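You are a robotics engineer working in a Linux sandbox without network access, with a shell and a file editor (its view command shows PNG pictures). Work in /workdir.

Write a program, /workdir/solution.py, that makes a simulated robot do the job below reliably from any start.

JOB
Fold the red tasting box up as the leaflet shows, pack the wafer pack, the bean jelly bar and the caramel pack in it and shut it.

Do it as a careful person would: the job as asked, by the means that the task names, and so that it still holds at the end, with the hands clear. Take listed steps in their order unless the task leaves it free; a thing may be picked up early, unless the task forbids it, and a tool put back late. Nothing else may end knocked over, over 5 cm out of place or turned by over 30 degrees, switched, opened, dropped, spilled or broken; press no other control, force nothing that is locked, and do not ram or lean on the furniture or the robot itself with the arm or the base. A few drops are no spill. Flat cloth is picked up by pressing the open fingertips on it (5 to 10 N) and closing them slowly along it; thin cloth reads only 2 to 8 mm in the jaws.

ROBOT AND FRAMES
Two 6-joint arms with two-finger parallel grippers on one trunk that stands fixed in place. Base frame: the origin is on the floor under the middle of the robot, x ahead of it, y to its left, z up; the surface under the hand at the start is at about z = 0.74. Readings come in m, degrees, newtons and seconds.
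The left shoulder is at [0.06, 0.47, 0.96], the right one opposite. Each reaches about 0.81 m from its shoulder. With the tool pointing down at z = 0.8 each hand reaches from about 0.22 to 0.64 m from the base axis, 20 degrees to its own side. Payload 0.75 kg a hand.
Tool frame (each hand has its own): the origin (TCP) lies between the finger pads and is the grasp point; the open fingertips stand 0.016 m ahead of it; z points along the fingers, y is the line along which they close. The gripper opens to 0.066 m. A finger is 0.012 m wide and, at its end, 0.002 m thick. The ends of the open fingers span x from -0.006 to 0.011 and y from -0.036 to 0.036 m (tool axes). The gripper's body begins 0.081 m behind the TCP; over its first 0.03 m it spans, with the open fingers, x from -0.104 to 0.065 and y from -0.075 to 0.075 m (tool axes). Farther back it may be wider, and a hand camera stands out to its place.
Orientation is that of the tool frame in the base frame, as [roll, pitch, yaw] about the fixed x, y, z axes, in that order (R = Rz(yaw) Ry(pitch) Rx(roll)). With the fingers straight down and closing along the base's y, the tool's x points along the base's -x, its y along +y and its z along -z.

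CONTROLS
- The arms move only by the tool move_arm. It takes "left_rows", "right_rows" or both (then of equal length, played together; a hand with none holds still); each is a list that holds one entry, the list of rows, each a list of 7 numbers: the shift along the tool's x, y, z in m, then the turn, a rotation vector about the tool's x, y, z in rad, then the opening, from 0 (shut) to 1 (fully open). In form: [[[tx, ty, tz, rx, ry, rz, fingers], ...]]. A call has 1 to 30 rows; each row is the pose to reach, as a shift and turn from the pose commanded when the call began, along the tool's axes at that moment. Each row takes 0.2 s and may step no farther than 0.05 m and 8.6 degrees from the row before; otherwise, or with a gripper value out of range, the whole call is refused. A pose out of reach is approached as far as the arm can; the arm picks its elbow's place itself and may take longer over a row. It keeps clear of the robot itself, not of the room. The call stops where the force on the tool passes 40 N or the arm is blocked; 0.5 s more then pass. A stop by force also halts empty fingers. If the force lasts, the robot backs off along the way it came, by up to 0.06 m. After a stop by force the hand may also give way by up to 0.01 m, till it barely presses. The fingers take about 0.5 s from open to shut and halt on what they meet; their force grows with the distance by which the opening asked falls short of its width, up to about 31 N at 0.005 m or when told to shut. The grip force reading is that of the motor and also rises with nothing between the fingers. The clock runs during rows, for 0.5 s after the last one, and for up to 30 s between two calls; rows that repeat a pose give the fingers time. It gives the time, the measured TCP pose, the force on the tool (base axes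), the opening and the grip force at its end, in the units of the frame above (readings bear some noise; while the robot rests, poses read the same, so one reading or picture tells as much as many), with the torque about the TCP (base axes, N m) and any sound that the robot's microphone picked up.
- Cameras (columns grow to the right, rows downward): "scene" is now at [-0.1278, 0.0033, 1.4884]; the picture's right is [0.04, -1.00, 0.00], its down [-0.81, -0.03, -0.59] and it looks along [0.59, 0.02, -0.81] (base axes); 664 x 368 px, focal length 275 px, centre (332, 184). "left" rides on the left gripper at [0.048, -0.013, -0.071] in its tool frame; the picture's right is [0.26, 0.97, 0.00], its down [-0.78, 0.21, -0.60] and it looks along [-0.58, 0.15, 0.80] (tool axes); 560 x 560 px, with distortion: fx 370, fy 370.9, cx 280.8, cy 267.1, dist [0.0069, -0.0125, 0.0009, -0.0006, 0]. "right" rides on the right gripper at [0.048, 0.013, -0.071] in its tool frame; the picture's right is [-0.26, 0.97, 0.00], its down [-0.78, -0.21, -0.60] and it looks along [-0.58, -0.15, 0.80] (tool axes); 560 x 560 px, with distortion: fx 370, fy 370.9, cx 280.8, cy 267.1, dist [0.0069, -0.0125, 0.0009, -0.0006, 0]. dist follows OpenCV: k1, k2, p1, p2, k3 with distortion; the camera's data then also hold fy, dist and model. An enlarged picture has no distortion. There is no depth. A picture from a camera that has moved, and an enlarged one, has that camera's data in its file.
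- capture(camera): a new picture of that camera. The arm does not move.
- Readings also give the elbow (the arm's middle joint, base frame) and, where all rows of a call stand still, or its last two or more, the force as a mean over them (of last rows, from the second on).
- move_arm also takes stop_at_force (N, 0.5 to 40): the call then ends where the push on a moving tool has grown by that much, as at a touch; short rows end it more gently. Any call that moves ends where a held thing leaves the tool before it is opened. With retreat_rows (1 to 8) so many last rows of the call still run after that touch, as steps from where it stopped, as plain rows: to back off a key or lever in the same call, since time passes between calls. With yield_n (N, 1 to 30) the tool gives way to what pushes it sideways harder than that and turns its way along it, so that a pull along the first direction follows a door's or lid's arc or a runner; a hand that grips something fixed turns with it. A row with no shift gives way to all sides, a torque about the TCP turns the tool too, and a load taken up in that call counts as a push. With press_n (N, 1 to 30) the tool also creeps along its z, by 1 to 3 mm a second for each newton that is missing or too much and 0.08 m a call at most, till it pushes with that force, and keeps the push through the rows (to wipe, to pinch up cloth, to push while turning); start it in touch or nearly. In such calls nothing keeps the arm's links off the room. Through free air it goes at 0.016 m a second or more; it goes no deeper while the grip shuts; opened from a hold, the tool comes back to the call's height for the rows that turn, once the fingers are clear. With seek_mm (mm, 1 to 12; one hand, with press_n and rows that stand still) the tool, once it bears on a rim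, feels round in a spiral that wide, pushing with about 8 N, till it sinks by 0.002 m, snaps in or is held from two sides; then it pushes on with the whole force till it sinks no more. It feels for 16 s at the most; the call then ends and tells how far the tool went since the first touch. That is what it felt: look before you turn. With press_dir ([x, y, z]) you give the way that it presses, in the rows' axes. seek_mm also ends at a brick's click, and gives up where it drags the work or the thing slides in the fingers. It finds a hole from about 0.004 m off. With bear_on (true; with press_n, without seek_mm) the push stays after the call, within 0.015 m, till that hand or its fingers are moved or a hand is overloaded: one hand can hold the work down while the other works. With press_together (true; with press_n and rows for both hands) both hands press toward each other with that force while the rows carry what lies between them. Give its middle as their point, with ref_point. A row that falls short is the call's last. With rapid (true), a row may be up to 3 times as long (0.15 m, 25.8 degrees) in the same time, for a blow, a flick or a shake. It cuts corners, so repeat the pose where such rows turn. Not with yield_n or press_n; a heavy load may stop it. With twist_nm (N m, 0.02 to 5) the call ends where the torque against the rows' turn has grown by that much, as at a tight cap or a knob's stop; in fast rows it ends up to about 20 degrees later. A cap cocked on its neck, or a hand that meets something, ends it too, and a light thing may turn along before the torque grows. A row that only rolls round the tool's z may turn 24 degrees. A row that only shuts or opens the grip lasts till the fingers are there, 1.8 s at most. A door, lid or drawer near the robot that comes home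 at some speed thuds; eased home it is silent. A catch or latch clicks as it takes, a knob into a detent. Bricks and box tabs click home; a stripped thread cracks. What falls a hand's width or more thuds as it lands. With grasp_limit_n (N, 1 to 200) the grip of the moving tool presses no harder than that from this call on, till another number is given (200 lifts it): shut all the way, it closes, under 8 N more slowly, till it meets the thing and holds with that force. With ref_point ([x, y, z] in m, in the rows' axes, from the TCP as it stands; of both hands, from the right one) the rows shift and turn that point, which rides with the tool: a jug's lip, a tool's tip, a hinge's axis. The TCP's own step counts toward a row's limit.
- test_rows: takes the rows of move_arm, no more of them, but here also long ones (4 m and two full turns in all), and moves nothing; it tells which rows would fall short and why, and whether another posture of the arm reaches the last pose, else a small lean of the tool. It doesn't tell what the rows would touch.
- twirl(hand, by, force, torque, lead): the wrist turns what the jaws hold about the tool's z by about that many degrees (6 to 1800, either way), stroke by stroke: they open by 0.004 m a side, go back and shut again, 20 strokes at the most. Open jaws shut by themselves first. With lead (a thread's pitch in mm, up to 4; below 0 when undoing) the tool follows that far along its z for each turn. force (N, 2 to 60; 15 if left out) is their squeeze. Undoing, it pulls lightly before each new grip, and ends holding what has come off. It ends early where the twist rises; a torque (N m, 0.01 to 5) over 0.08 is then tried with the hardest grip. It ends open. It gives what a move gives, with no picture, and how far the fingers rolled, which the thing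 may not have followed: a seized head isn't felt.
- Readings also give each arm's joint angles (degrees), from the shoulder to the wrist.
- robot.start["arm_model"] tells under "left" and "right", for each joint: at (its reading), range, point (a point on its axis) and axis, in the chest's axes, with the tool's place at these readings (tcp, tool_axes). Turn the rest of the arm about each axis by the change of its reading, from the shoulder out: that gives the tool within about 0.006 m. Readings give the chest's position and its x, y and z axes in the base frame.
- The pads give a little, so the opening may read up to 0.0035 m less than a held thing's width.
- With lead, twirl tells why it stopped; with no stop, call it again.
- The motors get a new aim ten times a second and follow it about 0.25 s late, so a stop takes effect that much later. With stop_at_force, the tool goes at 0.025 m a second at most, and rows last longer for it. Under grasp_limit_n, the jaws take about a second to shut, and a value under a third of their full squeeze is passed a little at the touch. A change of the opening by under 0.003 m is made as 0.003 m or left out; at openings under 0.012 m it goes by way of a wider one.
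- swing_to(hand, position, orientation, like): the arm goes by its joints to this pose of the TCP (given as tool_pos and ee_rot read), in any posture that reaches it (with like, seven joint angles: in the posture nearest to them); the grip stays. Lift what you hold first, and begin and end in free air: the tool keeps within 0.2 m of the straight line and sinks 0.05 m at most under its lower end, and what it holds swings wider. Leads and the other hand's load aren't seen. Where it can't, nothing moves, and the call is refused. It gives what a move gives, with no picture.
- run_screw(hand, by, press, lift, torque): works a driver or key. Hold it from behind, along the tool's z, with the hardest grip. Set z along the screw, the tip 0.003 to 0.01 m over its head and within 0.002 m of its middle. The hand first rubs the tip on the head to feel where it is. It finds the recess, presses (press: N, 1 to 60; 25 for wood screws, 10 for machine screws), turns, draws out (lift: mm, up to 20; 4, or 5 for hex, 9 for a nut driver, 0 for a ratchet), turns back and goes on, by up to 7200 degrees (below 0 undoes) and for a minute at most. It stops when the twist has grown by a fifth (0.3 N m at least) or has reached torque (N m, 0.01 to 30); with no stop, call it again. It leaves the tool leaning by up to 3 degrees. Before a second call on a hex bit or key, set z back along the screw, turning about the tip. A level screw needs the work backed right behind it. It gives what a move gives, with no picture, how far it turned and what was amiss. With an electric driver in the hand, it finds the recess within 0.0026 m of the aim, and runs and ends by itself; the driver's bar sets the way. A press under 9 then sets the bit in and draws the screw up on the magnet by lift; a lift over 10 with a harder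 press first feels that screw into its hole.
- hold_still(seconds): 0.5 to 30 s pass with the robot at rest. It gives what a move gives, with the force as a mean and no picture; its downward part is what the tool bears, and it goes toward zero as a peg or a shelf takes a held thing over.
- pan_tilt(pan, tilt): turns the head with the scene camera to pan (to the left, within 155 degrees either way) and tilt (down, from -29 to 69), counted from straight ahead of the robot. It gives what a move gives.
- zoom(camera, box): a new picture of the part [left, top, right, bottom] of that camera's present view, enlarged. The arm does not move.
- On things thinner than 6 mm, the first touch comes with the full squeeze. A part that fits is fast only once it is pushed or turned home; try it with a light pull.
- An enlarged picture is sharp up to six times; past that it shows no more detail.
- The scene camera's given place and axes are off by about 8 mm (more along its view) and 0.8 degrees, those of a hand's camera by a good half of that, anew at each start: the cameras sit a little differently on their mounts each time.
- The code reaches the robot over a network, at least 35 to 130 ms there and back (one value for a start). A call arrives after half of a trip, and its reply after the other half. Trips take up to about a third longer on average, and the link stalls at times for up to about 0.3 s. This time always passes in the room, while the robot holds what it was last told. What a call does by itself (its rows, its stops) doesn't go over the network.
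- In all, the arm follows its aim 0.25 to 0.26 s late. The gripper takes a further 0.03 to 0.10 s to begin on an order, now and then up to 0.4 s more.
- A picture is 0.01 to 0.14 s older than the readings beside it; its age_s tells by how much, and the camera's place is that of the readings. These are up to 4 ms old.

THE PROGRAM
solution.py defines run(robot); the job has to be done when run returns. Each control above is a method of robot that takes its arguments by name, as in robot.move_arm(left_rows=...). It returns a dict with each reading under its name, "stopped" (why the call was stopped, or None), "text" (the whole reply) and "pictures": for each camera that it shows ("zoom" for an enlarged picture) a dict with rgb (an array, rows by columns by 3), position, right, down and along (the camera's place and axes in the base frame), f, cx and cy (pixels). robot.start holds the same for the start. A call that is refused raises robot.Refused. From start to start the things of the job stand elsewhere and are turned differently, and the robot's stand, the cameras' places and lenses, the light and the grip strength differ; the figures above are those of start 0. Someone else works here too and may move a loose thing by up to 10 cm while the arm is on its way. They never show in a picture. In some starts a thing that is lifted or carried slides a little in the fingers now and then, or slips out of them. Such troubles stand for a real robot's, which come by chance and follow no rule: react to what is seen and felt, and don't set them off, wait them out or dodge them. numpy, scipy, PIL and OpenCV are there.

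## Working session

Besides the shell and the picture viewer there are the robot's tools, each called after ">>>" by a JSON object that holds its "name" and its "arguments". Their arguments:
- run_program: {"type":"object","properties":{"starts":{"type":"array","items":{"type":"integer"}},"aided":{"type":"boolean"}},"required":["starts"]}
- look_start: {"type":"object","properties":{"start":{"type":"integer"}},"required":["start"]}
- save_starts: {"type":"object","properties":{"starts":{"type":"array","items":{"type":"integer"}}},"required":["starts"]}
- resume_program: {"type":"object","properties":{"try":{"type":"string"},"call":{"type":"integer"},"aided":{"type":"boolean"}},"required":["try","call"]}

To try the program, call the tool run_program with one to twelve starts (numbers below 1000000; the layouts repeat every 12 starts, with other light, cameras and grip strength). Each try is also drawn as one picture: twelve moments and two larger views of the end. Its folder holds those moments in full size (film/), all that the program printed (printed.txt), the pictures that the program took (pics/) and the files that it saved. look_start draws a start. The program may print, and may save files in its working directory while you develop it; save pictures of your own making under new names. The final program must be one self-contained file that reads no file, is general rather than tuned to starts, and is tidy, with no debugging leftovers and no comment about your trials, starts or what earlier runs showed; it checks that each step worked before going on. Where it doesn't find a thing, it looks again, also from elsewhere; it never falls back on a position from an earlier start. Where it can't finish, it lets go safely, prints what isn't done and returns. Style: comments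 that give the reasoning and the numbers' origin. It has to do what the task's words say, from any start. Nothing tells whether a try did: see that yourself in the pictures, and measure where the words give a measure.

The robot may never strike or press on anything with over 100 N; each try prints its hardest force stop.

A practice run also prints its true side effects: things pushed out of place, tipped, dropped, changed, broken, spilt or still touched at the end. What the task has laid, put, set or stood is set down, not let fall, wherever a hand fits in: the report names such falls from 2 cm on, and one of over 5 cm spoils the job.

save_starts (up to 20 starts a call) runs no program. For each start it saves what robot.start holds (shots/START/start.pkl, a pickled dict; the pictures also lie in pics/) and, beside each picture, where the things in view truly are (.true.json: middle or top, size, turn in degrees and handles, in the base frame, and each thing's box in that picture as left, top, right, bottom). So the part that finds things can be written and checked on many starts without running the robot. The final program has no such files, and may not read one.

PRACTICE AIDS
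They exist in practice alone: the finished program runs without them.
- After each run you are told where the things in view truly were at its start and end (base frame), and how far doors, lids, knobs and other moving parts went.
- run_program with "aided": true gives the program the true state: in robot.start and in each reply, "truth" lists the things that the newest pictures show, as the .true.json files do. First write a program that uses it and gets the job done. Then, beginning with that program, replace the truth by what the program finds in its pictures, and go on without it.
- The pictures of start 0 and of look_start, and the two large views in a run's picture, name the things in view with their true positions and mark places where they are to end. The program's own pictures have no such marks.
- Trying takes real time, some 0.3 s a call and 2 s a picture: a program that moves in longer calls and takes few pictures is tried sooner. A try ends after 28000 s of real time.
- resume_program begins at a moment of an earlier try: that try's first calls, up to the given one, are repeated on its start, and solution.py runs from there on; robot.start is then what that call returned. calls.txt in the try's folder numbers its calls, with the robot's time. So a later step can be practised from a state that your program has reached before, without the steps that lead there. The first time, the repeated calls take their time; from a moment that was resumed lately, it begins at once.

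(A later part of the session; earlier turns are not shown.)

>>> {"name": "run_program", "arguments": {"starts": [300,301,302,303,304,305,306,307,308,309,310,311], "aided": false}}

```text
start 300: the program ran to its end; ended at 1039 s after 529 calls; force stops 0; side effects: none; picture: runs/086_start300/film.png
truly, at the start (base frame, m): red tasting box middle [0.473, -0.003, 0.741], turned 2.0 degrees; wafer pack middle [0.492, -0.274, 0.75], turned -8.0 degrees; red tasting box inside top [0.473, -0.001, 0.743], turned 2.0 degrees; bean jelly bar middle [0.348, -0.263, 0.75], turned 17.0 degrees; caramel pack middle [0.549, 0.433, 0.749], turned -29.0 degrees; red tasting box left back ear middle [0.353, 0.099, 0.741], turned to 0.0 degrees (shut 90.0, open 0.0); red tasting box left front ear middle [0.36, -0.114, 0.741], turned to -0.0 degrees (shut 90.0, open 0.0); red tasting box inner wall middle [0.478, -0.165, 0.741], turned to 0.0 degrees (shut 90.0, open 0.0); red tasting box left side middle [0.356, -0.007, 0.741], turned to 0.0 degrees (shut 90.0, open 0.0); red tasting box wall top middle [0.477, -0.137, 0.741], turned to -0.0 degrees (shut 90.0, open 0.0); red tasting box left lid wing middle [0.36, 0.204, 0.741], turned to 0.0 degrees (shut 90.0, open 0.0); red tasting box back wall middle [0.469, 0.103, 0.741], turned to -0.0 degrees (shut 90.0, open 0.0); red tasting box front wall middle [0.476, -0.109, 0.741], turned to -0.0 degrees (shut 90.0, open 0.0); red tasting box lid middle [0.466, 0.204, 0.741], turned to 0.0 degrees (shut 90.0, open 0.0); short divider middle [0.379, -0.47, 0.762], turned -90.0 degrees; short divider middle [0.343, -0.47, 0.762], turned -90.0 degrees
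truly, at the end (base frame, m): red tasting box middle [0.382, 0.01, 0.741], turned 1.0 degrees; short divider middle [0.307, -0.47, 0.762], turned -90.0 degrees; short divider middle [0.343, -0.47, 0.762], turned -90.0 degrees; short divider middle [0.379, -0.47, 0.762], turned -90.0 degrees; short divider stand middle [0.343, -0.47, 0.748], turned -90.0 degrees; clear cover middle [0.52, -0.47, 0.775], turned -90.0 degrees; long divider middle [0.317, -0.76, 0.762], turned -90.0 degrees; long divider middle [0.353, -0.76, 0.762], turned -90.0 degrees; long divider stand middle [0.335, -0.76, 0.748], turned -90.0 degrees; wooden gift tray middle [0.5, -0.76, 0.757], turned -90.0 degrees; red tasting box wall top middle [0.382, -0.068, 0.791], turned to 80.2 degrees (shut 90.0, open 0.0); red tasting box left back ear middle [0.316, 0.088, 0.766], turned to 89.5 degrees (shut 90.0, open 0.0); red tasting box back wall middle [0.381, 0.092, 0.766], turned to 88.8 degrees (shut 90.0, open 0.0)
truly, parts that move: red tasting box left back ear turns from 90 (shut) to 0 (open) degrees: 0 at the start, -29.2 to 146.2 on the way, 89.5 at the end; red tasting box left front ear turns from 90 (shut) to 0 (open) degrees: -0 at the start, -29.3 to 147 on the way, 89.6 at the end; red tasting box inner wall turns from 90 (shut) to 0 (open) degrees: 0 at the start, -0.4 to 111.2 on the way, 98.8 at the end; red tasting box left side turns from 90 (shut) to 0 (open) degrees: 0 at the start, 0 to 147 on the way, 89.6 at the end; red tasting box wall top turns from 90 (shut) to 0 (open) degrees: -0 at the start, -0.1 to 97.7 on the way, 80.2 at the end; red tasting box left lid wing turns from 90 (shut) to 0 (open) degrees: 0 at the start, -0.2 to 157.5 on the way, 89.7 at the end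; red tasting box back wall turns from 90 (shut) to 0 (open) degrees: -0 at the start, -2.2 to 90.5 on the way, 88.8 at the end; red tasting box front wall turns from 90 (shut) to 0 (open) degrees: -0 at the start, -0.1 to 90.5 on the way, 89.5 at the end
The box is folded, packed and shut.

start 301: the program ran to its end; ended at 1005 s after 512 calls; force stops 0; side effects: none; picture: runs/086_start301/film.png
truly, at the start (base frame, m): red tasting box middle [0.407, -0.027, 0.741], turned -1.0 degrees; wafer pack middle [0.614, -0.233, 0.75], turned -3.0 degrees; red tasting box inside top [0.407, -0.025, 0.743], turned -1.0 degrees; bean jelly bar middle [0.329, -0.254, 0.75], turned -39.0 degrees; caramel pack middle [0.553, 0.384, 0.749], turned 27.0 degrees; red tasting box wall top middle [0.405, -0.161, 0.741], turned to -0.0 degrees (shut 90.0, open 0.0); red tasting box inner wall middle [0.405, -0.189, 0.741], turned to 0.0 degrees (shut 90.0, open 0.0); red tasting box front wall middle [0.406, -0.133, 0.741], turned to -0.0 degrees (shut 90.0, open 0.0); red tasting box left front ear middle [0.29, -0.133, 0.741], turned to -0.0 degrees (shut 90.0, open 0.0); red tasting box right front ear middle [0.522, -0.136, 0.741], turned to -0.0 degrees (shut 90.0, open 0.0); red tasting box left side middle [0.291, -0.026, 0.741], turned to 0.0 degrees (shut 90.0, open 0.0); red tasting box right side middle [0.523, -0.029, 0.741], turned to 0.0 degrees (shut 90.0, open 0.0); red tasting box left back ear middle [0.292, 0.08, 0.741], turned to 0.0 degrees (shut 90.0, open 0.0); red tasting box back wall middle [0.408, 0.079, 0.741], turned to -0.0 degrees (shut 90.0, open 0.0); red tasting box left lid wing middle [0.304, 0.185, 0.741],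 turned to 0.0 degrees (shut 90.0, open 0.0); red tasting box lid middle [0.41, 0.18, 0.741], turned to 0.0 degrees (shut 90.0, open 0.0)
truly, at the end (base frame, m): red tasting box middle [0.376, 0.006, 0.741], turned 0.0 degrees; red tasting box inside top [0.376, 0.008, 0.743], turned 0.0 degrees; bean jelly bar middle [0.369, 0.011, 0.753], turned 91.0 degrees; short divider middle [0.307, -0.47, 0.762], turned -90.0 degrees; short divider middle [0.343, -0.47, 0.762], turned -90.0 degrees; short divider middle [0.379, -0.47, 0.762], turned -90.0 degrees; short divider stand middle [0.343, -0.47, 0.748], turned -90.0 degrees; clear cover middle [0.52, -0.47, 0.775], turned -90.0 degrees; long divider middle [0.317, -0.76, 0.762], turned -90.0 degrees; long divider middle [0.353, -0.76, 0.762], turned -90.0 degrees; long divider stand middle [0.335, -0.76, 0.748], turned -90.0 degrees; red tasting box wall top middle [0.376, -0.072, 0.791], turned to 82.5 degrees (shut 90.0, open 0.0); red tasting box left front ear middle [0.313, -0.072, 0.766], turned to 89.6 degrees (shut 90.0, open 0.0); wooden gift tray middle [0.5, -0.76, 0.757], turned -90.0 degrees; red tasting box left back ear middle [0.313, 0.085, 0.766], turned to 89.6 degrees (shut 90.0, open 0.0)
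truly, parts that move: red tasting box wall top turns from 90 (shut) to 0 (open) degrees: -0 at the start, -0 to 97.8 on the way, 82.5 at the end; red tasting box inner wall turns from 90 (shut) to 0 (open) degrees: 0 at the start, -0.2 to 109.2 on the way, 96.6 at the end; red tasting box front wall turns from 90 (shut) to 0 (open) degrees: -0 at the start, -0.1 to 90.5 on the way, 89.5 at the end; red tasting box left front ear turns from 90 (shut) to 0 (open) degrees: -0 at the start, -40 to 146.8 on the way, 89.6 at the end; red tasting box right front ear turns from 90 (shut) to 0 (open) degrees: -0 at the start, -29.9 to 148.5 on the way, 89.6 at the end; red tasting box left side turns from 90 (shut) to 0 (open) degrees: 0 at the start, 0 to 149.5 on the way, 89.9 at the end; red tasting box right side turns from 90 (shut) to 0 (open) degrees: 0 at the start, 0 to 147.2 on the way, 89.5 at the end; red tasting box left back ear turns from 90 (shut) to 0 (open) degrees: 0 at the start, -40 to 147.4 on the way, 89.6 at the end
The box is folded, packed and shut.

start 302: the program ran to its end; ended at 1037 s after 541 calls; force stops 0; side effects: none; picture: runs/086_start302/film.png
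truly, at the start (base frame, m): red tasting box middle [0.452, 0.098, 0.741], turned 0.0 degrees; wafer pack middle [0.537, -0.266, 0.75], turned 5.0 degrees; red tasting box inside top [0.452, 0.1, 0.743], turned 0.0 degrees; bean jelly bar middle [0.379, -0.227, 0.75], turned -17.0 degrees; caramel pack middle [0.451, 0.53, 0.749], turned 34.0 degrees; red tasting box left front ear middle [0.336, -0.009, 0.741], turned to -0.0 degrees (shut 90.0, open 0.0); red tasting box inner wall middle [0.452, -0.063, 0.741], turned to 0.0 degrees (shut 90.0, open 0.0); red tasting box wall top middle [0.452, -0.036, 0.741], turned to -0.0 degrees (shut 90.0, open 0.0); red tasting box left back ear middle [0.336, 0.204, 0.741], turned to 0.0 degrees (shut 90.0, open 0.0); red tasting box front wall middle [0.452, -0.008, 0.741], turned to -0.0 degrees (shut 90.0, open 0.0); red tasting box back wall middle [0.452, 0.205, 0.741], turned to -0.0 degrees (shut 90.0, open 0.0); red tasting box left side middle [0.336, 0.098, 0.741], turned to 0.0 degrees (shut 90.0, open 0.0); red tasting box left lid wing middle [0.346, 0.309, 0.741], turned to 0.0 degrees (shut 90.0, open 0.0); red tasting box lid middle [0.451, 0.306, 0.741], turned to 0.0 degrees (shut 90.0, open 0.0); red tasting box right back ear middle [0.568, 0.204, 0.741], turned to 0.0 degrees (shut 90.0, open 0.0); red tasting box right front ear middle [0.568, -0.009, 0.741], turned to -0.0 degrees (shut 90.0, open 0.0)
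truly, at the end (base frame, m): red tasting box middle [0.378, 0.01, 0.741], turned 1.0 degrees; caramel pack middle [0.423, 0.016, 0.752], turned -88.0 degrees; short divider middle [0.307, -0.47, 0.762], turned -90.0 degrees; short divider middle [0.343, -0.47, 0.762], turned -90.0 degrees; short divider middle [0.379, -0.47, 0.762], turned -90.0 degrees; short divider stand middle [0.343, -0.47, 0.748], turned -90.0 degrees; clear cover middle [0.52, -0.47, 0.775], turned -90.0 degrees; long divider middle [0.317, -0.76, 0.762], turned -90.0 degrees; long divider middle [0.353, -0.76, 0.762], turned -90.0 degrees; long divider stand middle [0.335, -0.76, 0.748], turned -90.0 degrees; wooden gift tray middle [0.5, -0.76, 0.757], turned -90.0 degrees; red tasting box wall top middle [0.38, -0.068, 0.791], turned to 80.7 degrees (shut 90.0, open 0.0); red tasting box left back ear middle [0.313, 0.087, 0.766], turned to 89.5 degrees (shut 90.0, open 0.0)
truly, parts that move: red tasting box left front ear turns from 90 (shut) to 0 (open) degrees: -0 at the start, -46 to 147.4 on the way, 89.6 at the end; red tasting box inner wall turns from 90 (shut) to 0 (open) degrees: 0 at the start, -0.3 to 110.8 on the way, 98.3 at the end; red tasting box wall top turns from 90 (shut) to 0 (open) degrees: -0 at the start, -0.2 to 97.4 on the way, 80.7 at the end; red tasting box left back ear turns from 90 (shut) to 0 (open) degrees: 0 at the start, -46 to 146.9 on the way, 89.5 at the end; red tasting box front wall turns from 90 (shut) to 0 (open) degrees: -0 at the start, -0 to 90.5 on the way, 89.5 at the end; red tasting box back wall turns from 90 (shut) to 0 (open) degrees: -0 at the start, -2.1 to 90.5 on the way, 88.3 at the end; red tasting box left side turns from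 90 (shut) to 0 (open) degrees: 0 at the start, 0 to 151 on the way, 89.6 at the end; red tasting box left lid wing turns from 90 (shut) to 0 (open) degrees: 0 at the start, -0.2 to 156.7 on the way, 89.6 at the end
put_in: the wafer pack has been moved; looking again
The box is folded, packed and shut.

start 303: the program ran to its end; ended at 1008 s after 537 calls; force stops 0; side effects: none; picture: runs/086_start303/film.png
truly, at the start (base frame, m): red tasting box middle [0.426, 0.019, 0.741], turned 23.0 degrees; wafer pack middle [0.552, -0.27, 0.75], turned 4.0 degrees; red tasting box inside top [0.426, 0.021, 0.743], turned 23.0 degrees; bean jelly bar middle [0.394, -0.242, 0.75], turned -25.0 degrees; caramel pack middle [0.487, 0.396, 0.749], turned -10.0 degrees; red tasting box back wall middle [0.386, 0.117, 0.741], turned to -0.0 degrees (shut 90.0, open 0.0); red tasting box left front ear middle [0.36, -0.125, 0.741], turned to -0.0 degrees (shut 90.0, open 0.0); red tasting box left back ear middle [0.279, 0.072, 0.741], turned to 0.0 degrees (shut 90.0, open 0.0); red tasting box lid middle [0.347, 0.21, 0.741], turned to -0.0 degrees (shut 90.0, open 0.0); red tasting box left lid wing middle [0.248, 0.173, 0.741], turned to 0.0 degrees (shut 90.0, open 0.0); red tasting box inner wall middle [0.488, -0.13, 0.741], turned to -0.0 degrees (shut 90.0, open 0.0); red tasting box wall top middle [0.478, -0.105, 0.741], turned to -0.0 degrees (shut 90.0, open 0.0); red tasting box left side middle [0.319, -0.025, 0.741], turned to 0.0 degrees (shut 90.0, open 0.0); red tasting box front wall middle [0.467, -0.079, 0.741], turned to -0.0 degrees (shut 90.0, open 0.0); red tasting box right back ear middle [0.493, 0.161, 0.741],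 turned to 0.0 degrees (shut 90.0, open 0.0); red tasting box right lid wing middle [0.443, 0.254, 0.741], turned to 0.0 degrees (shut 90.0, open 0.0)
truly, at the end (base frame, m): red tasting box middle [0.378, 0.01, 0.741], turned 0.0 degrees; wafer pack middle [0.326, 0.013, 0.753], turned 89.0 degrees; red tasting box inside top [0.378, 0.012, 0.743], turned 0.0 degrees; bean jelly bar middle [0.372, 0.019, 0.753], turned 90.0 degrees; short divider middle [0.307, -0.47, 0.762], turned -90.0 degrees; short divider middle [0.343, -0.47, 0.762], turned -90.0 degrees; short divider middle [0.379, -0.47, 0.762], turned -90.0 degrees; short divider stand middle [0.343, -0.47, 0.748], turned -90.0 degrees; clear cover middle [0.52, -0.47, 0.775], turned -90.0 degrees; long divider middle [0.317, -0.76, 0.762], turned -90.0 degrees; long divider middle [0.353, -0.76, 0.762], turned -90.0 degrees; long divider stand middle [0.335, -0.76, 0.748], turned -90.0 degrees; red tasting box wall top middle [0.378, -0.068, 0.791], turned to 82.1 degrees (shut 90.0, open 0.0); wooden gift tray middle [0.5, -0.76, 0.757], turned -90.0 degrees; red tasting box left back ear middle [0.314, 0.088, 0.766], turned to 89.4 degrees (shut 90.0, open 0.0); red tasting box left front ear middle [0.316, -0.069, 0.766], turned to 89.6 degrees (shut 90.0, open 0.0)
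truly, parts that move: red tasting box back wall turns from 90 (shut) to 0 (open) degrees: -0 at the start, -1.9 to 90.5 on the way, 87.6 at the end; red tasting box left front ear turns from 90 (shut) to 0 (open) degrees: -0 at the start, -35.3 to 146.5 on the way, 89.6 at the end; red tasting box left back ear turns from 90 (shut) to 0 (open) degrees: 0 at the start, -35.3 to 146.3 on the way, 89.4 at the end; red tasting box lid turns from 90 (shut) to 0 (open) degrees: -0 at the start, -4.1 to 94.9 on the way, 94.9 at the end; red tasting box left lid wing turns from 90 (shut) to 0 (open) degrees: 0 at the start, 0 to 153.2 on the way, 90.1 at the end; red tasting box inner wall turns from 90 (shut) to 0 (open) degrees: -0 at the start, -0 to 109.7 on the way, 97 at the end; red tasting box wall top turns from 90 (shut) to 0 (open) degrees: -0 at the start, -0.1 to 97.7 on the way, 82.1 at the end; red tasting box left side turns from 90 (shut) to 0 (open) degrees: 0 at the start, 0 to 148.4 on the way, 89.7 at the end
The box is folded, packed and shut.

start 304: the program ran to its end; ended at 1019 s after 532 calls; force stops 0; side effects: none; picture: runs/086_start304/film.png
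truly, at the start (base frame, m): red tasting box middle [0.427, 0.09, 0.741], turned 20.0 degrees; wafer pack middle [0.466, -0.214, 0.75], turned 3.0 degrees; red tasting box inside top [0.426, 0.092, 0.743], turned 20.0 degrees; bean jelly bar middle [0.321, -0.263, 0.75], turned 3.0 degrees; caramel pack middle [0.577, 0.488, 0.749], turned 0.0 degrees; red tasting box left front ear middle [0.354, -0.05, 0.741], turned to -0.0 degrees (shut 90.0, open 0.0); red tasting box left side middle [0.318, 0.051, 0.741], turned to 0.0 degrees (shut 90.0, open 0.0); red tasting box wall top middle [0.472, -0.036, 0.741], turned to -0.0 degrees (shut 90.0, open 0.0); red tasting box front wall middle [0.463, -0.01, 0.741], turned to -0.0 degrees (shut 90.0, open 0.0); red tasting box inner wall middle [0.482, -0.062, 0.741], turned to 0.0 degrees (shut 90.0, open 0.0); red tasting box left back ear middle [0.282, 0.15, 0.741], turned to 0.0 degrees (shut 90.0, open 0.0); red tasting box back wall middle [0.391, 0.19, 0.741], turned to -0.0 degrees (shut 90.0, open 0.0); red tasting box left lid wing middle [0.256, 0.252, 0.741], turned to 0.0 degrees (shut 90.0, open 0.0); red tasting box lid middle [0.357, 0.285, 0.741], turned to 0.0 degrees (shut 90.0, open 0.0); red tasting box right front ear middle [0.572, 0.028, 0.741], turned to -0.0 degrees (shut 90.0, open 0.0); red tasting box right back ear middle [0.5, 0.229, 0.741], turned to 0.0 degrees (shut 90.0, open 0.0)
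truly, at the end (base frame, m): red tasting box middle [0.371, 0.012, 0.741], turned 0.0 degrees; red tasting box inside top [0.371, 0.014, 0.743], turned 0.0 degrees; bean jelly bar middle [0.367, 0.021, 0.753], turned 91.0 degrees; short divider middle [0.307, -0.47, 0.762], turned -90.0 degrees; short divider middle [0.343, -0.47, 0.762], turned -90.0 degrees; short divider middle [0.379, -0.47, 0.762], turned -90.0 degrees; short divider stand middle [0.343, -0.47, 0.748], turned -90.0 degrees; clear cover middle [0.52, -0.47, 0.775], turned -90.0 degrees; long divider middle [0.317, -0.76, 0.762], turned -90.0 degrees; long divider middle [0.353, -0.76, 0.762], turned -90.0 degrees; long divider stand middle [0.335, -0.76, 0.748], turned -90.0 degrees; wooden gift tray middle [0.5, -0.76, 0.757], turned -90.0 degrees; red tasting box left back ear middle [0.308, 0.091, 0.766], turned to 89.5 degrees (shut 90.0, open 0.0); red tasting box back wall middle [0.372, 0.094, 0.766], turned to 88.9 degrees (shut 90.0, open 0.0); red tasting box wall top middle [0.371, -0.066, 0.791], turned to 79.7 degrees (shut 90.0, open 0.0)
truly, parts that move: red tasting box left front ear turns from 90 (shut) to 0 (open) degrees: -0 at the start, -37.5 to 146.6 on the way, 89.6 at the end; red tasting box left side turns from 90 (shut) to 0 (open) degrees: 0 at the start, 0 to 148.9 on the way, 89.6 at the end; red tasting box wall top turns from 90 (shut) to 0 (open) degrees: -0 at the start, -0.1 to 97.4 on the way, 79.7 at the end; red tasting box front wall turns from 90 (shut) to 0 (open) degrees: -0 at the start, -0.1 to 90.6 on the way, 89.5 at the end; red tasting box inner wall turns from 90 (shut) to 0 (open) degrees: 0 at the start, -0.1 to 109.1 on the way, 99.4 at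 the end; red tasting box left back ear turns from 90 (shut) to 0 (open) degrees: 0 at the start, -37.4 to 146.9 on the way, 89.5 at the end; red tasting box back wall turns from 90 (shut) to 0 (open) degrees: -0 at the start, -2 to 90.5 on the way, 88.9 at the end; red tasting box left lid wing turns from 90 (shut) to 0 (open) degrees: 0 at the start, 0 to 153.5 on the way, 88.8 at the end
The box is folded, packed and shut.

start 305: the program ran to its end; ended at 1015 s after 520 calls; force stops 0; side effects: none; picture: runs/086_start305/film.png
truly, at the start (base frame, m): red tasting box middle [0.399, 0.015, 0.741], turned -6.0 degrees; wafer pack middle [0.604, -0.245, 0.75], turned 32.0 degrees; red tasting box inside top [0.399, 0.017, 0.743], turned -6.0 degrees; bean jelly bar middle [0.367, -0.227, 0.75], turned -24.0 degrees; caramel pack middle [0.348, 0.454, 0.749], turned -6.0 degrees; red tasting box lid middle [0.421, 0.221, 0.741], turned to 0.0 degrees (shut 90.0, open 0.0); red tasting box inner wall middle [0.383, -0.146, 0.741], turned to 0.0 degrees (shut 90.0, open 0.0); red tasting box wall top middle [0.385, -0.118, 0.741], turned to -0.0 degrees (shut 90.0, open 0.0); red tasting box front wall middle [0.388, -0.091, 0.741], turned to -0.0 degrees (shut 90.0, open 0.0); red tasting box left lid wing middle [0.316, 0.235, 0.741], turned to 0.0 degrees (shut 90.0, open 0.0); red tasting box back wall middle [0.41, 0.121, 0.741], turned to -0.0 degrees (shut 90.0, open 0.0); red tasting box lid flap middle [0.43, 0.317, 0.741], turned to 0.0 degrees (shut 90.0, open 0.0); red tasting box right lid wing middle [0.526, 0.214, 0.741], turned to 0.0 degrees (shut 90.0, open 0.0); red tasting box right front ear middle [0.504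, -0.104, 0.741], turned to -0.0 degrees (shut 90.0, open 0.0); red tasting box left back ear middle [0.295, 0.132, 0.741], turned to 0.0 degrees (shut 90.0, open 0.0); red tasting box left front ear middle [0.273, -0.08, 0.741], turned to -0.0 degrees (shut 90.0, open 0.0)
truly, at the end (base frame, m): red tasting box middle [0.377, 0.006, 0.741], turned -1.0 degrees; red tasting box inside top [0.377, 0.007, 0.743], turned -1.0 degrees; bean jelly bar middle [0.373, 0.012, 0.753], turned 92.0 degrees; short divider middle [0.307, -0.47, 0.762], turned -90.0 degrees; short divider middle [0.343, -0.47, 0.762], turned -90.0 degrees; short divider middle [0.379, -0.47, 0.762], turned -90.0 degrees; short divider stand middle [0.343, -0.47, 0.748], turned -90.0 degrees; clear cover middle [0.52, -0.47, 0.775], turned -90.0 degrees; long divider middle [0.317, -0.76, 0.762], turned -90.0 degrees; long divider middle [0.353, -0.76, 0.762], turned -90.0 degrees; long divider stand middle [0.335, -0.76, 0.748], turned -90.0 degrees; red tasting box wall top middle [0.376, -0.073, 0.791], turned to 80.8 degrees (shut 90.0, open 0.0); red tasting box left front ear middle [0.313, -0.072, 0.766], turned to 89.6 degrees (shut 90.0, open 0.0); wooden gift tray middle [0.5, -0.76, 0.757], turned -90.0 degrees; red tasting box left back ear middle [0.313, 0.085, 0.766], turned to 89.4 degrees (shut 90.0, open 0.0)
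truly, parts that move: red tasting box lid turns from 90 (shut) to 0 (open) degrees: 0 at the start, -3.8 to 94.9 on the way, 94.9 at the end; red tasting box inner wall turns from 90 (shut) to 0 (open) degrees: 0 at the start, 0 to 112.1 on the way, 98.3 at the end; red tasting box wall top turns from 90 (shut) to 0 (open) degrees: -0 at the start, -0.2 to 97.7 on the way, 80.8 at the end; red tasting box front wall turns from 90 (shut) to 0 (open) degrees: -0 at the start, -0.1 to 90.5 on the way, 89.5 at the end; red tasting box left lid wing turns from 90 (shut) to 0 (open) degrees: 0 at the start, 0 to 157.7 on the way, 89.7 at the end; red tasting box back wall turns from 90 (shut) to 0 (open) degrees: -0 at the start, -1.9 to 90.5 on the way, 87.6 at the end; red tasting box lid flap turns from 90 (shut) to 0 (open) degrees: 0 at the start, -10.8 to 127.2 on the way, 84.9 at the end; red tasting box right lid wing turns from 90 (shut) to 0 (open) degrees: 0 at the start, -0.2 to 153.1 on the way, 91.2 at the end
The box is folded, packed and shut.

start 306: the program ran to its end; ended at 976 s after 510 calls; force stops 0; side effects: none; picture: runs/086_start306/film.png
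truly, at the start (base frame, m): red tasting box middle [0.391, 0.013, 0.741], turned -5.0 degrees; wafer pack middle [0.537, -0.281, 0.75], turned 23.0 degrees; red tasting box inside top [0.391, 0.015, 0.743], turned -5.0 degrees; bean jelly bar middle [0.369, -0.228, 0.75], turned -17.0 degrees; caramel pack middle [0.39, 0.424, 0.749], turned 25.0 degrees; red tasting box left back ear middle [0.284, 0.128, 0.741], turned to 0.0 degrees (shut 90.0, open 0.0); red tasting box back wall middle [0.399, 0.119, 0.741], turned to -0.0 degrees (shut 90.0, open 0.0); red tasting box left lid wing middle [0.303, 0.231, 0.741], turned to 0.0 degrees (shut 90.0, open 0.0); red tasting box lid middle [0.408, 0.22, 0.741], turned to 0.0 degrees (shut 90.0, open 0.0); red tasting box left side middle [0.275, 0.023, 0.741], turned to 0.0 degrees (shut 90.0, open 0.0); red tasting box inner wall middle [0.378, -0.148, 0.741], turned to 0.0 degrees (shut 90.0, open 0.0); red tasting box wall top middle [0.38, -0.121, 0.741], turned to -0.0 degrees (shut 90.0, open 0.0); red tasting box left front ear middle [0.266, -0.085, 0.741], turned to -0.0 degrees (shut 90.0, open 0.0); red tasting box front wall middle [0.382, -0.093, 0.741], turned to -0.0 degrees (shut 90.0, open 0.0); red tasting box lid flap middle [0.416, 0.316, 0.741], turned to 0.0 degrees (shut 90.0, open 0.0); red tasting box right back ear middle [0.515, 0.109, 0.741], turned to 0.0 degrees (shut 90.0, open 0.0)
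truly, at the end (base frame, m): red tasting box middle [0.386, 0.011, 0.741], turned 2.0 degrees; red tasting box inside top [0.386, 0.012, 0.743], turned 2.0 degrees; bean jelly bar middle [0.381, 0.015, 0.753], turned 96.0 degrees; short divider middle [0.307, -0.47, 0.762], turned -90.0 degrees; short divider middle [0.343, -0.47, 0.762], turned -90.0 degrees; short divider middle [0.379, -0.47, 0.762], turned -90.0 degrees; short divider stand middle [0.343, -0.47, 0.748], turned -90.0 degrees; clear cover middle [0.52, -0.47, 0.775], turned -90.0 degrees; long divider middle [0.317, -0.76, 0.762], turned -90.0 degrees; long divider middle [0.353, -0.76, 0.762], turned -90.0 degrees; long divider stand middle [0.335, -0.76, 0.748], turned -90.0 degrees; red tasting box wall top middle [0.389, -0.068, 0.791], turned to 80.5 degrees (shut 90.0, open 0.0); red tasting box left front ear middle [0.327, -0.07, 0.766], turned to 89.6 degrees (shut 90.0, open 0.0); wooden gift tray middle [0.5, -0.76, 0.757], turned -90.0 degrees; red tasting box left back ear middle [0.319, 0.086, 0.766], turned to 89.4 degrees (shut 90.0, open 0.0)
truly, parts that move: red tasting box left back ear turns from 90 (shut) to 0 (open) degrees: 0 at the start, -59.8 to 146.9 on the way, 89.4 at the end; red tasting box back wall turns from 90 (shut) to 0 (open) degrees: -0 at the start, -2 to 90.5 on the way, 87.6 at the end; red tasting box left lid wing turns from 90 (shut) to 0 (open) degrees: 0 at the start, -0.5 to 157.5 on the way, 89.2 at the end; red tasting box lid turns from 90 (shut) to 0 (open) degrees: 0 at the start, -4.3 to 94.9 on the way, 94.9 at the end; red tasting box left side turns from 90 (shut) to 0 (open) degrees: 0 at the start, 0 to 155 on the way, 89.9 at the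 end; red tasting box inner wall turns from 90 (shut) to 0 (open) degrees: 0 at the start, -0.2 to 110.2 on the way, 98.5 at the end; red tasting box wall top turns from 90 (shut) to 0 (open) degrees: -0 at the start, -0.1 to 97.8 on the way, 80.5 at the end; red tasting box left front ear turns from 90 (shut) to 0 (open) degrees: -0 at the start, -59.8 to 146.8 on the way, 89.6 at the end
The box is folded, packed and shut.

start 307: the program ran to its end; ended at 1090 s after 574 calls; force stops 0; side effects: none; picture: runs/086_start307/film.png
truly, at the start (base frame, m): red tasting box middle [0.435, 0.021, 0.741], turned 18.0 degrees; wafer pack middle [0.709, -0.142, 0.75], turned 9.0 degrees; red tasting box inside top [0.434, 0.023, 0.743], turned 18.0 degrees; bean jelly bar middle [0.45, -0.267, 0.75], turned 6.0 degrees; caramel pack middle [0.437, 0.456, 0.749], turned 37.0 degrees; red tasting box left front ear middle [0.358, -0.117, 0.741], turned to -0.0 degrees (shut 90.0, open 0.0); red tasting box left side middle [0.324, -0.015, 0.741], turned to 0.0 degrees (shut 90.0, open 0.0); red tasting box left lid wing middle [0.268, 0.188, 0.741], turned to 0.0 degrees (shut 90.0, open 0.0); red tasting box front wall middle [0.468, -0.08, 0.741], turned to -0.0 degrees (shut 90.0, open 0.0); red tasting box left back ear middle [0.291, 0.085, 0.741], turned to 0.0 degrees (shut 90.0, open 0.0); red tasting box lid middle [0.37, 0.218, 0.741], turned to -0.0 degrees (shut 90.0, open 0.0); red tasting box wall top middle [0.476, -0.106, 0.741], turned to -0.0 degrees (shut 90.0, open 0.0); red tasting box inner wall middle [0.485, -0.132, 0.741], turned to -0.0 degrees (shut 90.0, open 0.0); red tasting box back wall middle [0.401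, 0.122, 0.741], turned to -0.0 degrees (shut 90.0, open 0.0); red tasting box lid flap middle [0.34, 0.31, 0.741], turned to 0.0 degrees (shut 90.0, open 0.0); red tasting box right lid wing middle [0.469, 0.254, 0.741], turned to 0.0 degrees (shut 90.0, open 0.0)
truly, at the end (base frame, m): red tasting box middle [0.381, 0.011, 0.741], turned 2.0 degrees; red tasting box inside top [0.381, 0.013, 0.743], turned 2.0 degrees; bean jelly bar middle [0.376, 0.018, 0.753], turned 93.0 degrees; short divider middle [0.357, -0.47, 0.762], turned -90.0 degrees; short divider middle [0.393, -0.47, 0.762], turned -90.0 degrees; short divider stand middle [0.393, -0.47, 0.748], turned -90.0 degrees; short divider middle [0.429, -0.47, 0.762], turned -90.0 degrees; clear cover middle [0.57, -0.47, 0.775], turned -90.0 degrees; long divider middle [0.367, -0.76, 0.762], turned -90.0 degrees; long divider middle [0.403, -0.76, 0.762], turned -90.0 degrees; long divider stand middle [0.385, -0.76, 0.748], turned -90.0 degrees; red tasting box wall top middle [0.384, -0.068, 0.791], turned to 82.5 degrees (shut 90.0, open 0.0); red tasting box left back ear middle [0.315, 0.087, 0.766], turned to 89.5 degrees (shut 90.0, open 0.0); red tasting box left front ear middle [0.321, -0.07, 0.766], turned to 89.6 degrees (shut 90.0, open 0.0); red tasting box back wall middle [0.379, 0.093, 0.766], turned to 88.3 degrees (shut 90.0, open 0.0)
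truly, parts that move: red tasting box left front ear turns from 90 (shut) to 0 (open) degrees: -0 at the start, -40.7 to 146.8 on the way, 89.6 at the end; red tasting box left side turns from 90 (shut) to 0 (open) degrees: 0 at the start, 0 to 149.7 on the way, 89.6 at the end; red tasting box left lid wing turns from 90 (shut) to 0 (open) degrees: 0 at the start, 0 to 158.8 on the way, 90.1 at the end; red tasting box front wall turns from 90 (shut) to 0 (open) degrees: -0 at the start, -0.1 to 90.5 on the way, 89.5 at the end; red tasting box left back ear turns from 90 (shut) to 0 (open) degrees: 0 at the start, -40.7 to 146 on the way, 89.5 at the end; red tasting box lid turns from 90 (shut) to 0 (open) degrees: -0 at the start, -2.1 to 94.2 on the way, 94.2 at the end; red tasting box wall top turns from 90 (shut) to 0 (open) degrees: -0 at the start, -0.1 to 97.3 on the way, 82.5 at the end; red tasting box inner wall turns from 90 (shut) to 0 (open) degrees: -0 at the start, -0 to 109.9 on the way, 96.6 at the end
The box is folded, packed and shut.

start 308: the program ran to its end; ended at 1039 s after 539 calls; force stops 0; side effects: none; picture: runs/086_start308/film.png
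truly, at the start (base frame, m): red tasting box middle [0.419, 0.088, 0.741], turned 32.0 degrees; wafer pack middle [0.517, -0.252, 0.75], turned 23.0 degrees; red tasting box inside top [0.418, 0.09, 0.743], turned 32.0 degrees; bean jelly bar middle [0.332, -0.246, 0.75], turned 10.0 degrees; caramel pack middle [0.497, 0.413, 0.749], turned 17.0 degrees; red tasting box back wall middle [0.362, 0.178, 0.741], turned to -0.0 degrees (shut 90.0, open 0.0); red tasting box lid middle [0.308, 0.264, 0.741], turned to -0.0 degrees (shut 90.0, open 0.0); red tasting box right back ear middle [0.461, 0.239, 0.741], turned to 0.0 degrees (shut 90.0, open 0.0); red tasting box left front ear middle [0.378, -0.065, 0.741], turned to -0.0 degrees (shut 90.0, open 0.0); red tasting box right lid wing middle [0.396, 0.323, 0.741], turned to 0.0 degrees (shut 90.0, open 0.0); red tasting box left side middle [0.321, 0.026, 0.741], turned to 0.0 degrees (shut 90.0, open 0.0); red tasting box left back ear middle [0.264, 0.116, 0.741], turned to 0.0 degrees (shut 90.0, open 0.0); red tasting box left lid wing middle [0.217, 0.21, 0.741], turned to 0.0 degrees (shut 90.0, open 0.0); red tasting box right side middle [0.517, 0.15, 0.741], turned to 0.0 degrees (shut 90.0, open 0.0); red tasting box lid flap middle [0.257, 0.345, 0.741], turned to 0.0 degrees (shut 90.0, open 0.0); red tasting box front wall middle [0.476, -0.002, 0.741], turned to -0.0 degrees (shut 90.0, open 0.0)
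truly, at the end (base frame, m): red tasting box middle [0.382, 0.014, 0.741], turned -2.0 degrees; red tasting box inside top [0.382, 0.015, 0.743], turned -2.0 degrees; bean jelly bar middle [0.379, 0.019, 0.753], turned 88.0 degrees; short divider middle [0.307, -0.47, 0.762], turned -90.0 degrees; short divider middle [0.343, -0.47, 0.762], turned -90.0 degrees; short divider middle [0.379, -0.47, 0.762], turned -90.0 degrees; short divider stand middle [0.343, -0.47, 0.748], turned -90.0 degrees; clear cover middle [0.52, -0.47, 0.775], turned -90.0 degrees; long divider middle [0.317, -0.76, 0.762], turned -90.0 degrees; long divider middle [0.353, -0.76, 0.762], turned -90.0 degrees; long divider stand middle [0.335, -0.76, 0.748], turned -90.0 degrees; red tasting box left back ear middle [0.32, 0.094, 0.766], turned to 89.4 degrees (shut 90.0, open 0.0); wooden gift tray middle [0.5, -0.76, 0.757], turned -90.0 degrees; red tasting box back wall middle [0.384, 0.096, 0.766], turned to 87.6 degrees (shut 90.0, open 0.0); red tasting box wall top middle [0.379, -0.065, 0.791], turned to 87.7 degrees (shut 90.0, open 0.0)
truly, parts that move: red tasting box back wall turns from 90 (shut) to 0 (open) degrees: -0 at the start, -2 to 90.5 on the way, 87.6 at the end; red tasting box lid turns from 90 (shut) to 0 (open) degrees: -0 at the start, -1.4 to 95 on the way, 94.9 at the end; red tasting box right back ear turns from 90 (shut) to 0 (open) degrees: 0 at the start, -30.5 to 146.3 on the way, 89.4 at the end; red tasting box left front ear turns from 90 (shut) to 0 (open) degrees: -0 at the start, -57 to 146.7 on the way, 89.6 at the end; red tasting box right lid wing turns from 90 (shut) to 0 (open) degrees: 0 at the start, 0 to 149.5 on the way, 88.9 at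 the end; red tasting box left side turns from 90 (shut) to 0 (open) degrees: 0 at the start, 0 to 154.1 on the way, 89.8 at the end; red tasting box left back ear turns from 90 (shut) to 0 (open) degrees: 0 at the start, -56.9 to 147.5 on the way, 89.4 at the end; red tasting box left lid wing turns from 90 (shut) to 0 (open) degrees: 0 at the start, -0.4 to 155.5 on the way, 89.4 at the end
The box is folded, packed and shut.

start 309: the program ran to its end; ended at 1091 s after 568 calls; force stops 0; side effects: none; picture: runs/086_start309/film.png
truly, at the start (base frame, m): red tasting box middle [0.445, -0.009, 0.741], turned -15.0 degrees; wafer pack middle [0.523, -0.274, 0.75], turned 7.0 degrees; red tasting box inside top [0.445, -0.007, 0.743], turned -15.0 degrees; bean jelly bar middle [0.37, -0.279, 0.75], turned -1.0 degrees; caramel pack middle [0.372, 0.453, 0.749], turned -5.0 degrees; red tasting box inner wall middle [0.402, -0.165, 0.741], turned to 0.0 degrees (shut 90.0, open 0.0); red tasting box wall top middle [0.409, -0.138, 0.741], turned to -0.0 degrees (shut 90.0, open 0.0); red tasting box front wall middle [0.416, -0.111, 0.741], turned to -0.0 degrees (shut 90.0, open 0.0); red tasting box left front ear middle [0.304, -0.082, 0.741], turned to -0.0 degrees (shut 90.0, open 0.0); red tasting box right front ear middle [0.528, -0.143, 0.741], turned to -0.0 degrees (shut 90.0, open 0.0); red tasting box left back ear middle [0.361, 0.124, 0.741], turned to 0.0 degrees (shut 90.0, open 0.0); red tasting box left lid wing middle [0.398, 0.222, 0.741], turned to 0.0 degrees (shut 90.0, open 0.0); red tasting box left side middle [0.333, 0.022, 0.741], turned to 0.0 degrees (shut 90.0, open 0.0); red tasting box right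 side middle [0.557, -0.04, 0.741], turned to 0.0 degrees (shut 90.0, open 0.0); red tasting box back wall middle [0.473, 0.094, 0.741], turned to -0.0 degrees (shut 90.0, open 0.0); red tasting box lid middle [0.5, 0.191, 0.741], turned to 0.0 degrees (shut 90.0, open 0.0)
truly, at the end (base frame, m): red tasting box middle [0.381, 0.014, 0.741], turned 1.0 degrees; red tasting box inside top [0.381, 0.016, 0.743], turned 1.0 degrees; caramel pack middle [0.426, 0.018, 0.752], turned -87.0 degrees; short divider middle [0.307, -0.47, 0.762], turned -90.0 degrees; short divider middle [0.343, -0.47, 0.762], turned -90.0 degrees; short divider middle [0.379, -0.47, 0.762], turned -90.0 degrees; short divider stand middle [0.343, -0.47, 0.748], turned -90.0 degrees; clear cover middle [0.52, -0.47, 0.775], turned -90.0 degrees; long divider middle [0.317, -0.76, 0.762], turned -90.0 degrees; long divider middle [0.353, -0.76, 0.762], turned -90.0 degrees; long divider stand middle [0.335, -0.76, 0.748], turned -90.0 degrees; red tasting box wall top middle [0.383, -0.064, 0.791], turned to 80.0 degrees (shut 90.0, open 0.0); red tasting box left back ear middle [0.316, 0.091, 0.766], turned to 89.5 degrees (shut 90.0, open 0.0); wooden gift tray middle [0.5, -0.76, 0.757], turned -90.0 degrees; red tasting box back wall middle [0.38, 0.096, 0.766], turned to 89.0 degrees (shut 90.0, open 0.0)
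truly, parts that move: red tasting box inner wall turns from 90 (shut) to 0 (open) degrees: 0 at the start, 0 to 111.1 on the way, 99.1 at the end; red tasting box wall top turns from 90 (shut) to 0 (open) degrees: -0 at the start, -0.2 to 97.8 on the way, 80 at the end; red tasting box front wall turns from 90 (shut) to 0 (open) degrees: -0 at the start, -0 to 90.6 on the way, 89.5 at the end; red tasting box left front ear turns from 90 (shut) to 0 (open) degrees: -0 at the start, -28.4 to 146.4 on the way, 89.6 at the end; red tasting box right front ear turns from 90 (shut) to 0 (open) degrees: -0 at the start, -37.6 to 148 on the way, 89.6 at the end; red tasting box left back ear turns from 90 (shut) to 0 (open) degrees: 0 at the start, -28.3 to 146.7 on the way, 89.5 at the end; red tasting box left lid wing turns from 90 (shut) to 0 (open) degrees: 0 at the start, -0.5 to 157.7 on the way, 89.8 at the end; red tasting box left side turns from 90 (shut) to 0 (open) degrees: 0 at the start, 0 to 146.8 on the way, 89.5 at the end
put_in: the bean jelly bar has been moved; looking again
The box is folded, packed and shut.

start 310: the program ran to its end; ended at 1016 s after 529 calls; force stops 0; side effects: none; picture: runs/086_start310/film.png
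truly, at the start (base frame, m): red tasting box middle [0.43, 0.036, 0.741], turned 25.0 degrees; wafer pack middle [0.533, -0.28, 0.75], turned -17.0 degrees; red tasting box inside top [0.429, 0.037, 0.743], turned 25.0 degrees; bean jelly bar middle [0.342, -0.262, 0.75], turned -19.0 degrees; caramel pack middle [0.52, 0.376, 0.749], turned 20.0 degrees; red tasting box left front ear middle [0.371, -0.111, 0.741], turned to -0.0 degrees (shut 90.0, open 0.0); red tasting box inner wall middle [0.499, -0.111, 0.741], turned to -0.0 degrees (shut 90.0, open 0.0); red tasting box wall top middle [0.487, -0.086, 0.741], turned to -0.0 degrees (shut 90.0, open 0.0); red tasting box front wall middle [0.475, -0.061, 0.741], turned to -0.0 degrees (shut 90.0, open 0.0); red tasting box back wall middle [0.384, 0.132, 0.741], turned to -0.0 degrees (shut 90.0, open 0.0); red tasting box lid middle [0.341, 0.223, 0.741], turned to -0.0 degrees (shut 90.0, open 0.0); red tasting box left lid wing middle [0.244, 0.18, 0.741], turned to 0.0 degrees (shut 90.0, open 0.0); short divider middle [0.379, -0.47, 0.762], turned -90.0 degrees; red tasting box left back ear middle [0.28, 0.081, 0.741], turned to 0.0 degrees (shut 90.0, open 0.0); clear cover middle [0.52, -0.47, 0.775], turned -90.0 degrees; short divider middle [0.343, -0.47, 0.762], turned -90.0 degrees
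truly, at the end (base frame, m): red tasting box middle [0.383, 0.011, 0.741], turned 0.0 degrees; red tasting box inside top [0.383, 0.012, 0.743], turned 0.0 degrees; bean jelly bar middle [0.38, 0.015, 0.753], turned 91.0 degrees; short divider middle [0.307, -0.47, 0.762], turned -90.0 degrees; short divider middle [0.343, -0.47, 0.762], turned -90.0 degrees; short divider middle [0.379, -0.47, 0.762], turned -90.0 degrees; short divider stand middle [0.343, -0.47, 0.748], turned -90.0 degrees; clear cover middle [0.52, -0.47, 0.775], turned -90.0 degrees; long divider middle [0.317, -0.76, 0.762], turned -90.0 degrees; long divider middle [0.353, -0.76, 0.762], turned -90.0 degrees; long divider stand middle [0.335, -0.76, 0.748], turned -90.0 degrees; wooden gift tray middle [0.5, -0.76, 0.757], turned -90.0 degrees; red tasting box wall top middle [0.383, -0.068, 0.791], turned to 80.6 degrees (shut 90.0, open 0.0); red tasting box left back ear middle [0.319, 0.089, 0.766], turned to 89.4 degrees (shut 90.0, open 0.0); red tasting box back wall middle [0.383, 0.093, 0.766], turned to 87.5 degrees (shut 90.0, open 0.0)
truly, parts that move: red tasting box left front ear turns from 90 (shut) to 0 (open) degrees: -0 at the start, -53.7 to 146.3 on the way, 89.6 at the end; red tasting box inner wall turns from 90 (shut) to 0 (open) degrees: -0 at the start, -0.1 to 109.8 on the way, 98.5 at the end; red tasting box wall top turns from 90 (shut) to 0 (open) degrees: -0 at the start, -0.1 to 97.7 on the way, 80.6 at the end; red tasting box front wall turns from 90 (shut) to 0 (open) degrees: -0 at the start, -0 to 90.5 on the way, 89.5 at the end; red tasting box back wall turns from 90 (shut) to 0 (open) degrees: -0 at the start, -2 to 90.5 on the way, 87.5 at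 the end; red tasting box lid turns from 90 (shut) to 0 (open) degrees: -0 at the start, -2.9 to 94.1 on the way, 93.8 at the end; red tasting box left lid wing turns from 90 (shut) to 0 (open) degrees: 0 at the start, 0 to 155.9 on the way, 90.1 at the end; red tasting box left back ear turns from 90 (shut) to 0 (open) degrees: 0 at the start, -53.7 to 146.6 on the way, 89.4 at the end
The box is folded, packed and shut.

start 311: the program ran to its end; ended at 1002 s after 526 calls; force stops 1, the hardest at 40 N; side effects: none; picture: runs/086_start311/film.png
truly, at the start (base frame, m): red tasting box middle [0.374, 0.034, 0.741], turned 0.0 degrees; wafer pack middle [0.477, -0.251, 0.75], turned -28.0 degrees; red tasting box inside top [0.374, 0.035, 0.743], turned 0.0 degrees; bean jelly bar middle [0.335, -0.228, 0.75], turned -2.0 degrees; caramel pack middle [0.373, 0.477, 0.749], turned 28.0 degrees; red tasting box back wall middle [0.375, 0.14, 0.741], turned to -0.0 degrees (shut 90.0, open 0.0); red tasting box right back ear middle [0.491, 0.139, 0.741], turned to 0.0 degrees (shut 90.0, open 0.0); red tasting box lid middle [0.376, 0.241, 0.741], turned to 0.0 degrees (shut 90.0, open 0.0); red tasting box left back ear middle [0.259, 0.14, 0.741], turned to 0.0 degrees (shut 90.0, open 0.0); red tasting box right lid wing middle [0.482, 0.243, 0.741], turned to 0.0 degrees (shut 90.0, open 0.0); red tasting box right side middle [0.491, 0.033, 0.741], turned to 0.0 degrees (shut 90.0, open 0.0); red tasting box left lid wing middle [0.27, 0.245, 0.741], turned to 0.0 degrees (shut 90.0, open 0.0); red tasting box left side middle [0.258, 0.035, 0.741], turned to 0.0 degrees (shut 90.0, open 0.0); red tasting box lid flap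 middle [0.377, 0.337, 0.741], turned to 0.0 degrees (shut 90.0, open 0.0); red tasting box front wall middle [0.374, -0.073, 0.741], turned to -0.0 degrees (shut 90.0, open 0.0); red tasting box right front ear middle [0.49, -0.075, 0.741], turned to -0.0 degrees (shut 90.0, open 0.0)
truly, at the end (base frame, m): red tasting box middle [0.373, 0.009, 0.741], turned 1.0 degrees; wafer pack middle [0.322, 0.013, 0.753], turned 90.0 degrees; red tasting box inside top [0.373, 0.01, 0.743], turned 1.0 degrees; bean jelly bar middle [0.367, 0.018, 0.753], turned 94.0 degrees; short divider middle [0.307, -0.47, 0.762], turned -90.0 degrees; short divider middle [0.343, -0.47, 0.762], turned -90.0 degrees; short divider middle [0.379, -0.47, 0.762], turned -90.0 degrees; short divider stand middle [0.343, -0.47, 0.748], turned -90.0 degrees; clear cover middle [0.52, -0.47, 0.775], turned -90.0 degrees; long divider middle [0.317, -0.76, 0.762], turned -90.0 degrees; long divider middle [0.353, -0.76, 0.762], turned -90.0 degrees; long divider stand middle [0.335, -0.76, 0.748], turned -90.0 degrees; red tasting box wall top middle [0.375, -0.07, 0.791], turned to 79.6 degrees (shut 90.0, open 0.0); red tasting box left front ear middle [0.313, -0.071, 0.766], turned to 89.6 degrees (shut 90.0, open 0.0); red tasting box front wall middle [0.375, -0.073, 0.766], turned to 89.5 degrees (shut 90.0, open 0.0); wooden gift tray middle [0.5, -0.76, 0.757], turned -90.0 degrees
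truly, parts that move: red tasting box back wall turns from 90 (shut) to 0 (open) degrees: -0 at the start, -2.3 to 90.5 on the way, 89.6 at the end; red tasting box right back ear turns from 90 (shut) to 0 (open) degrees: 0 at the start, -28.9 to 145.6 on the way, 89.6 at the end; red tasting box lid turns from 90 (shut) to 0 (open) degrees: 0 at the start, -2.5 to 92.9 on the way, 92.9 at the end; red tasting box left back ear turns from 90 (shut) to 0 (open) degrees: 0 at the start, -44.7 to 146.8 on the way, 89.6 at the end; red tasting box right lid wing turns from 90 (shut) to 0 (open) degrees: 0 at the start, 0 to 150.3 on the way, 89.4 at the end; red tasting box right side turns from 90 (shut) to 0 (open) degrees: 0 at the start, 0 to 147 on the way, 89.5 at the end; red tasting box left lid wing turns from 90 (shut) to 0 (open) degrees: 0 at the start, -0.1 to 157.3 on the way, 89.2 at the end; red tasting box left side turns from 90 (shut) to 0 (open) degrees: 0 at the start, 0 to 150.7 on the way, 89.8 at the end
fold_side: stopped in row 8 (left hand): the force on the tool passed its limit at 40 N (the readings are from after the stop); the commanded pose is now the measured one; looking again
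The box is folded, packed and shut.
```

```bash
cd /workdir; md5sum solution.py final_v1.py; ls runs | grep '^086' ; ls runs/086_start301; cat mont.py
```

```text
38e9f7f037657d0ae104ad9c58912113  solution.py
38e9f7f037657d0ae104ad9c58912113  final_v1.py
086_start300
086_start301
086_start302
086_start303
086_start304
086_start305
086_start306
086_start307
086_start308
086_start309
086_start310
086_start311
calls.txt
film
film.png
pics
printed.txt
solution.py
import sys, cv2, numpy as np
# usage: mont.py out cols scale files...
out,cols,sc=sys.argv[1],int(sys.argv[2]),float(sys.argv[3])
ims=[]
for f in sys.argv[4:]:
    im=cv2.imread(f); im=cv2.resize(im,None,fx=sc,fy=sc,interpolation=cv2.INTER_AREA if sc<1 else cv2.INTER_CUBIC)
    cv2.putText(im,f.split('/')[-1][:-4],(4,14),0,0.45,(0,255,255),1); ims.append(im)
H=max(i.shape[0] for i in ims); W=max(i.shape[1] for i in ims)
rows=(len(ims)+cols-1)//cols
M=np.zeros((rows*H,cols*W,3),np.uint8)
for k,i in enumerate(ims): M[k//cols*H:k//cols*H+i.shape[0],k%cols*W:k%cols*W+i.shape[1]]=i
cv2.imwrite(out,M)
```

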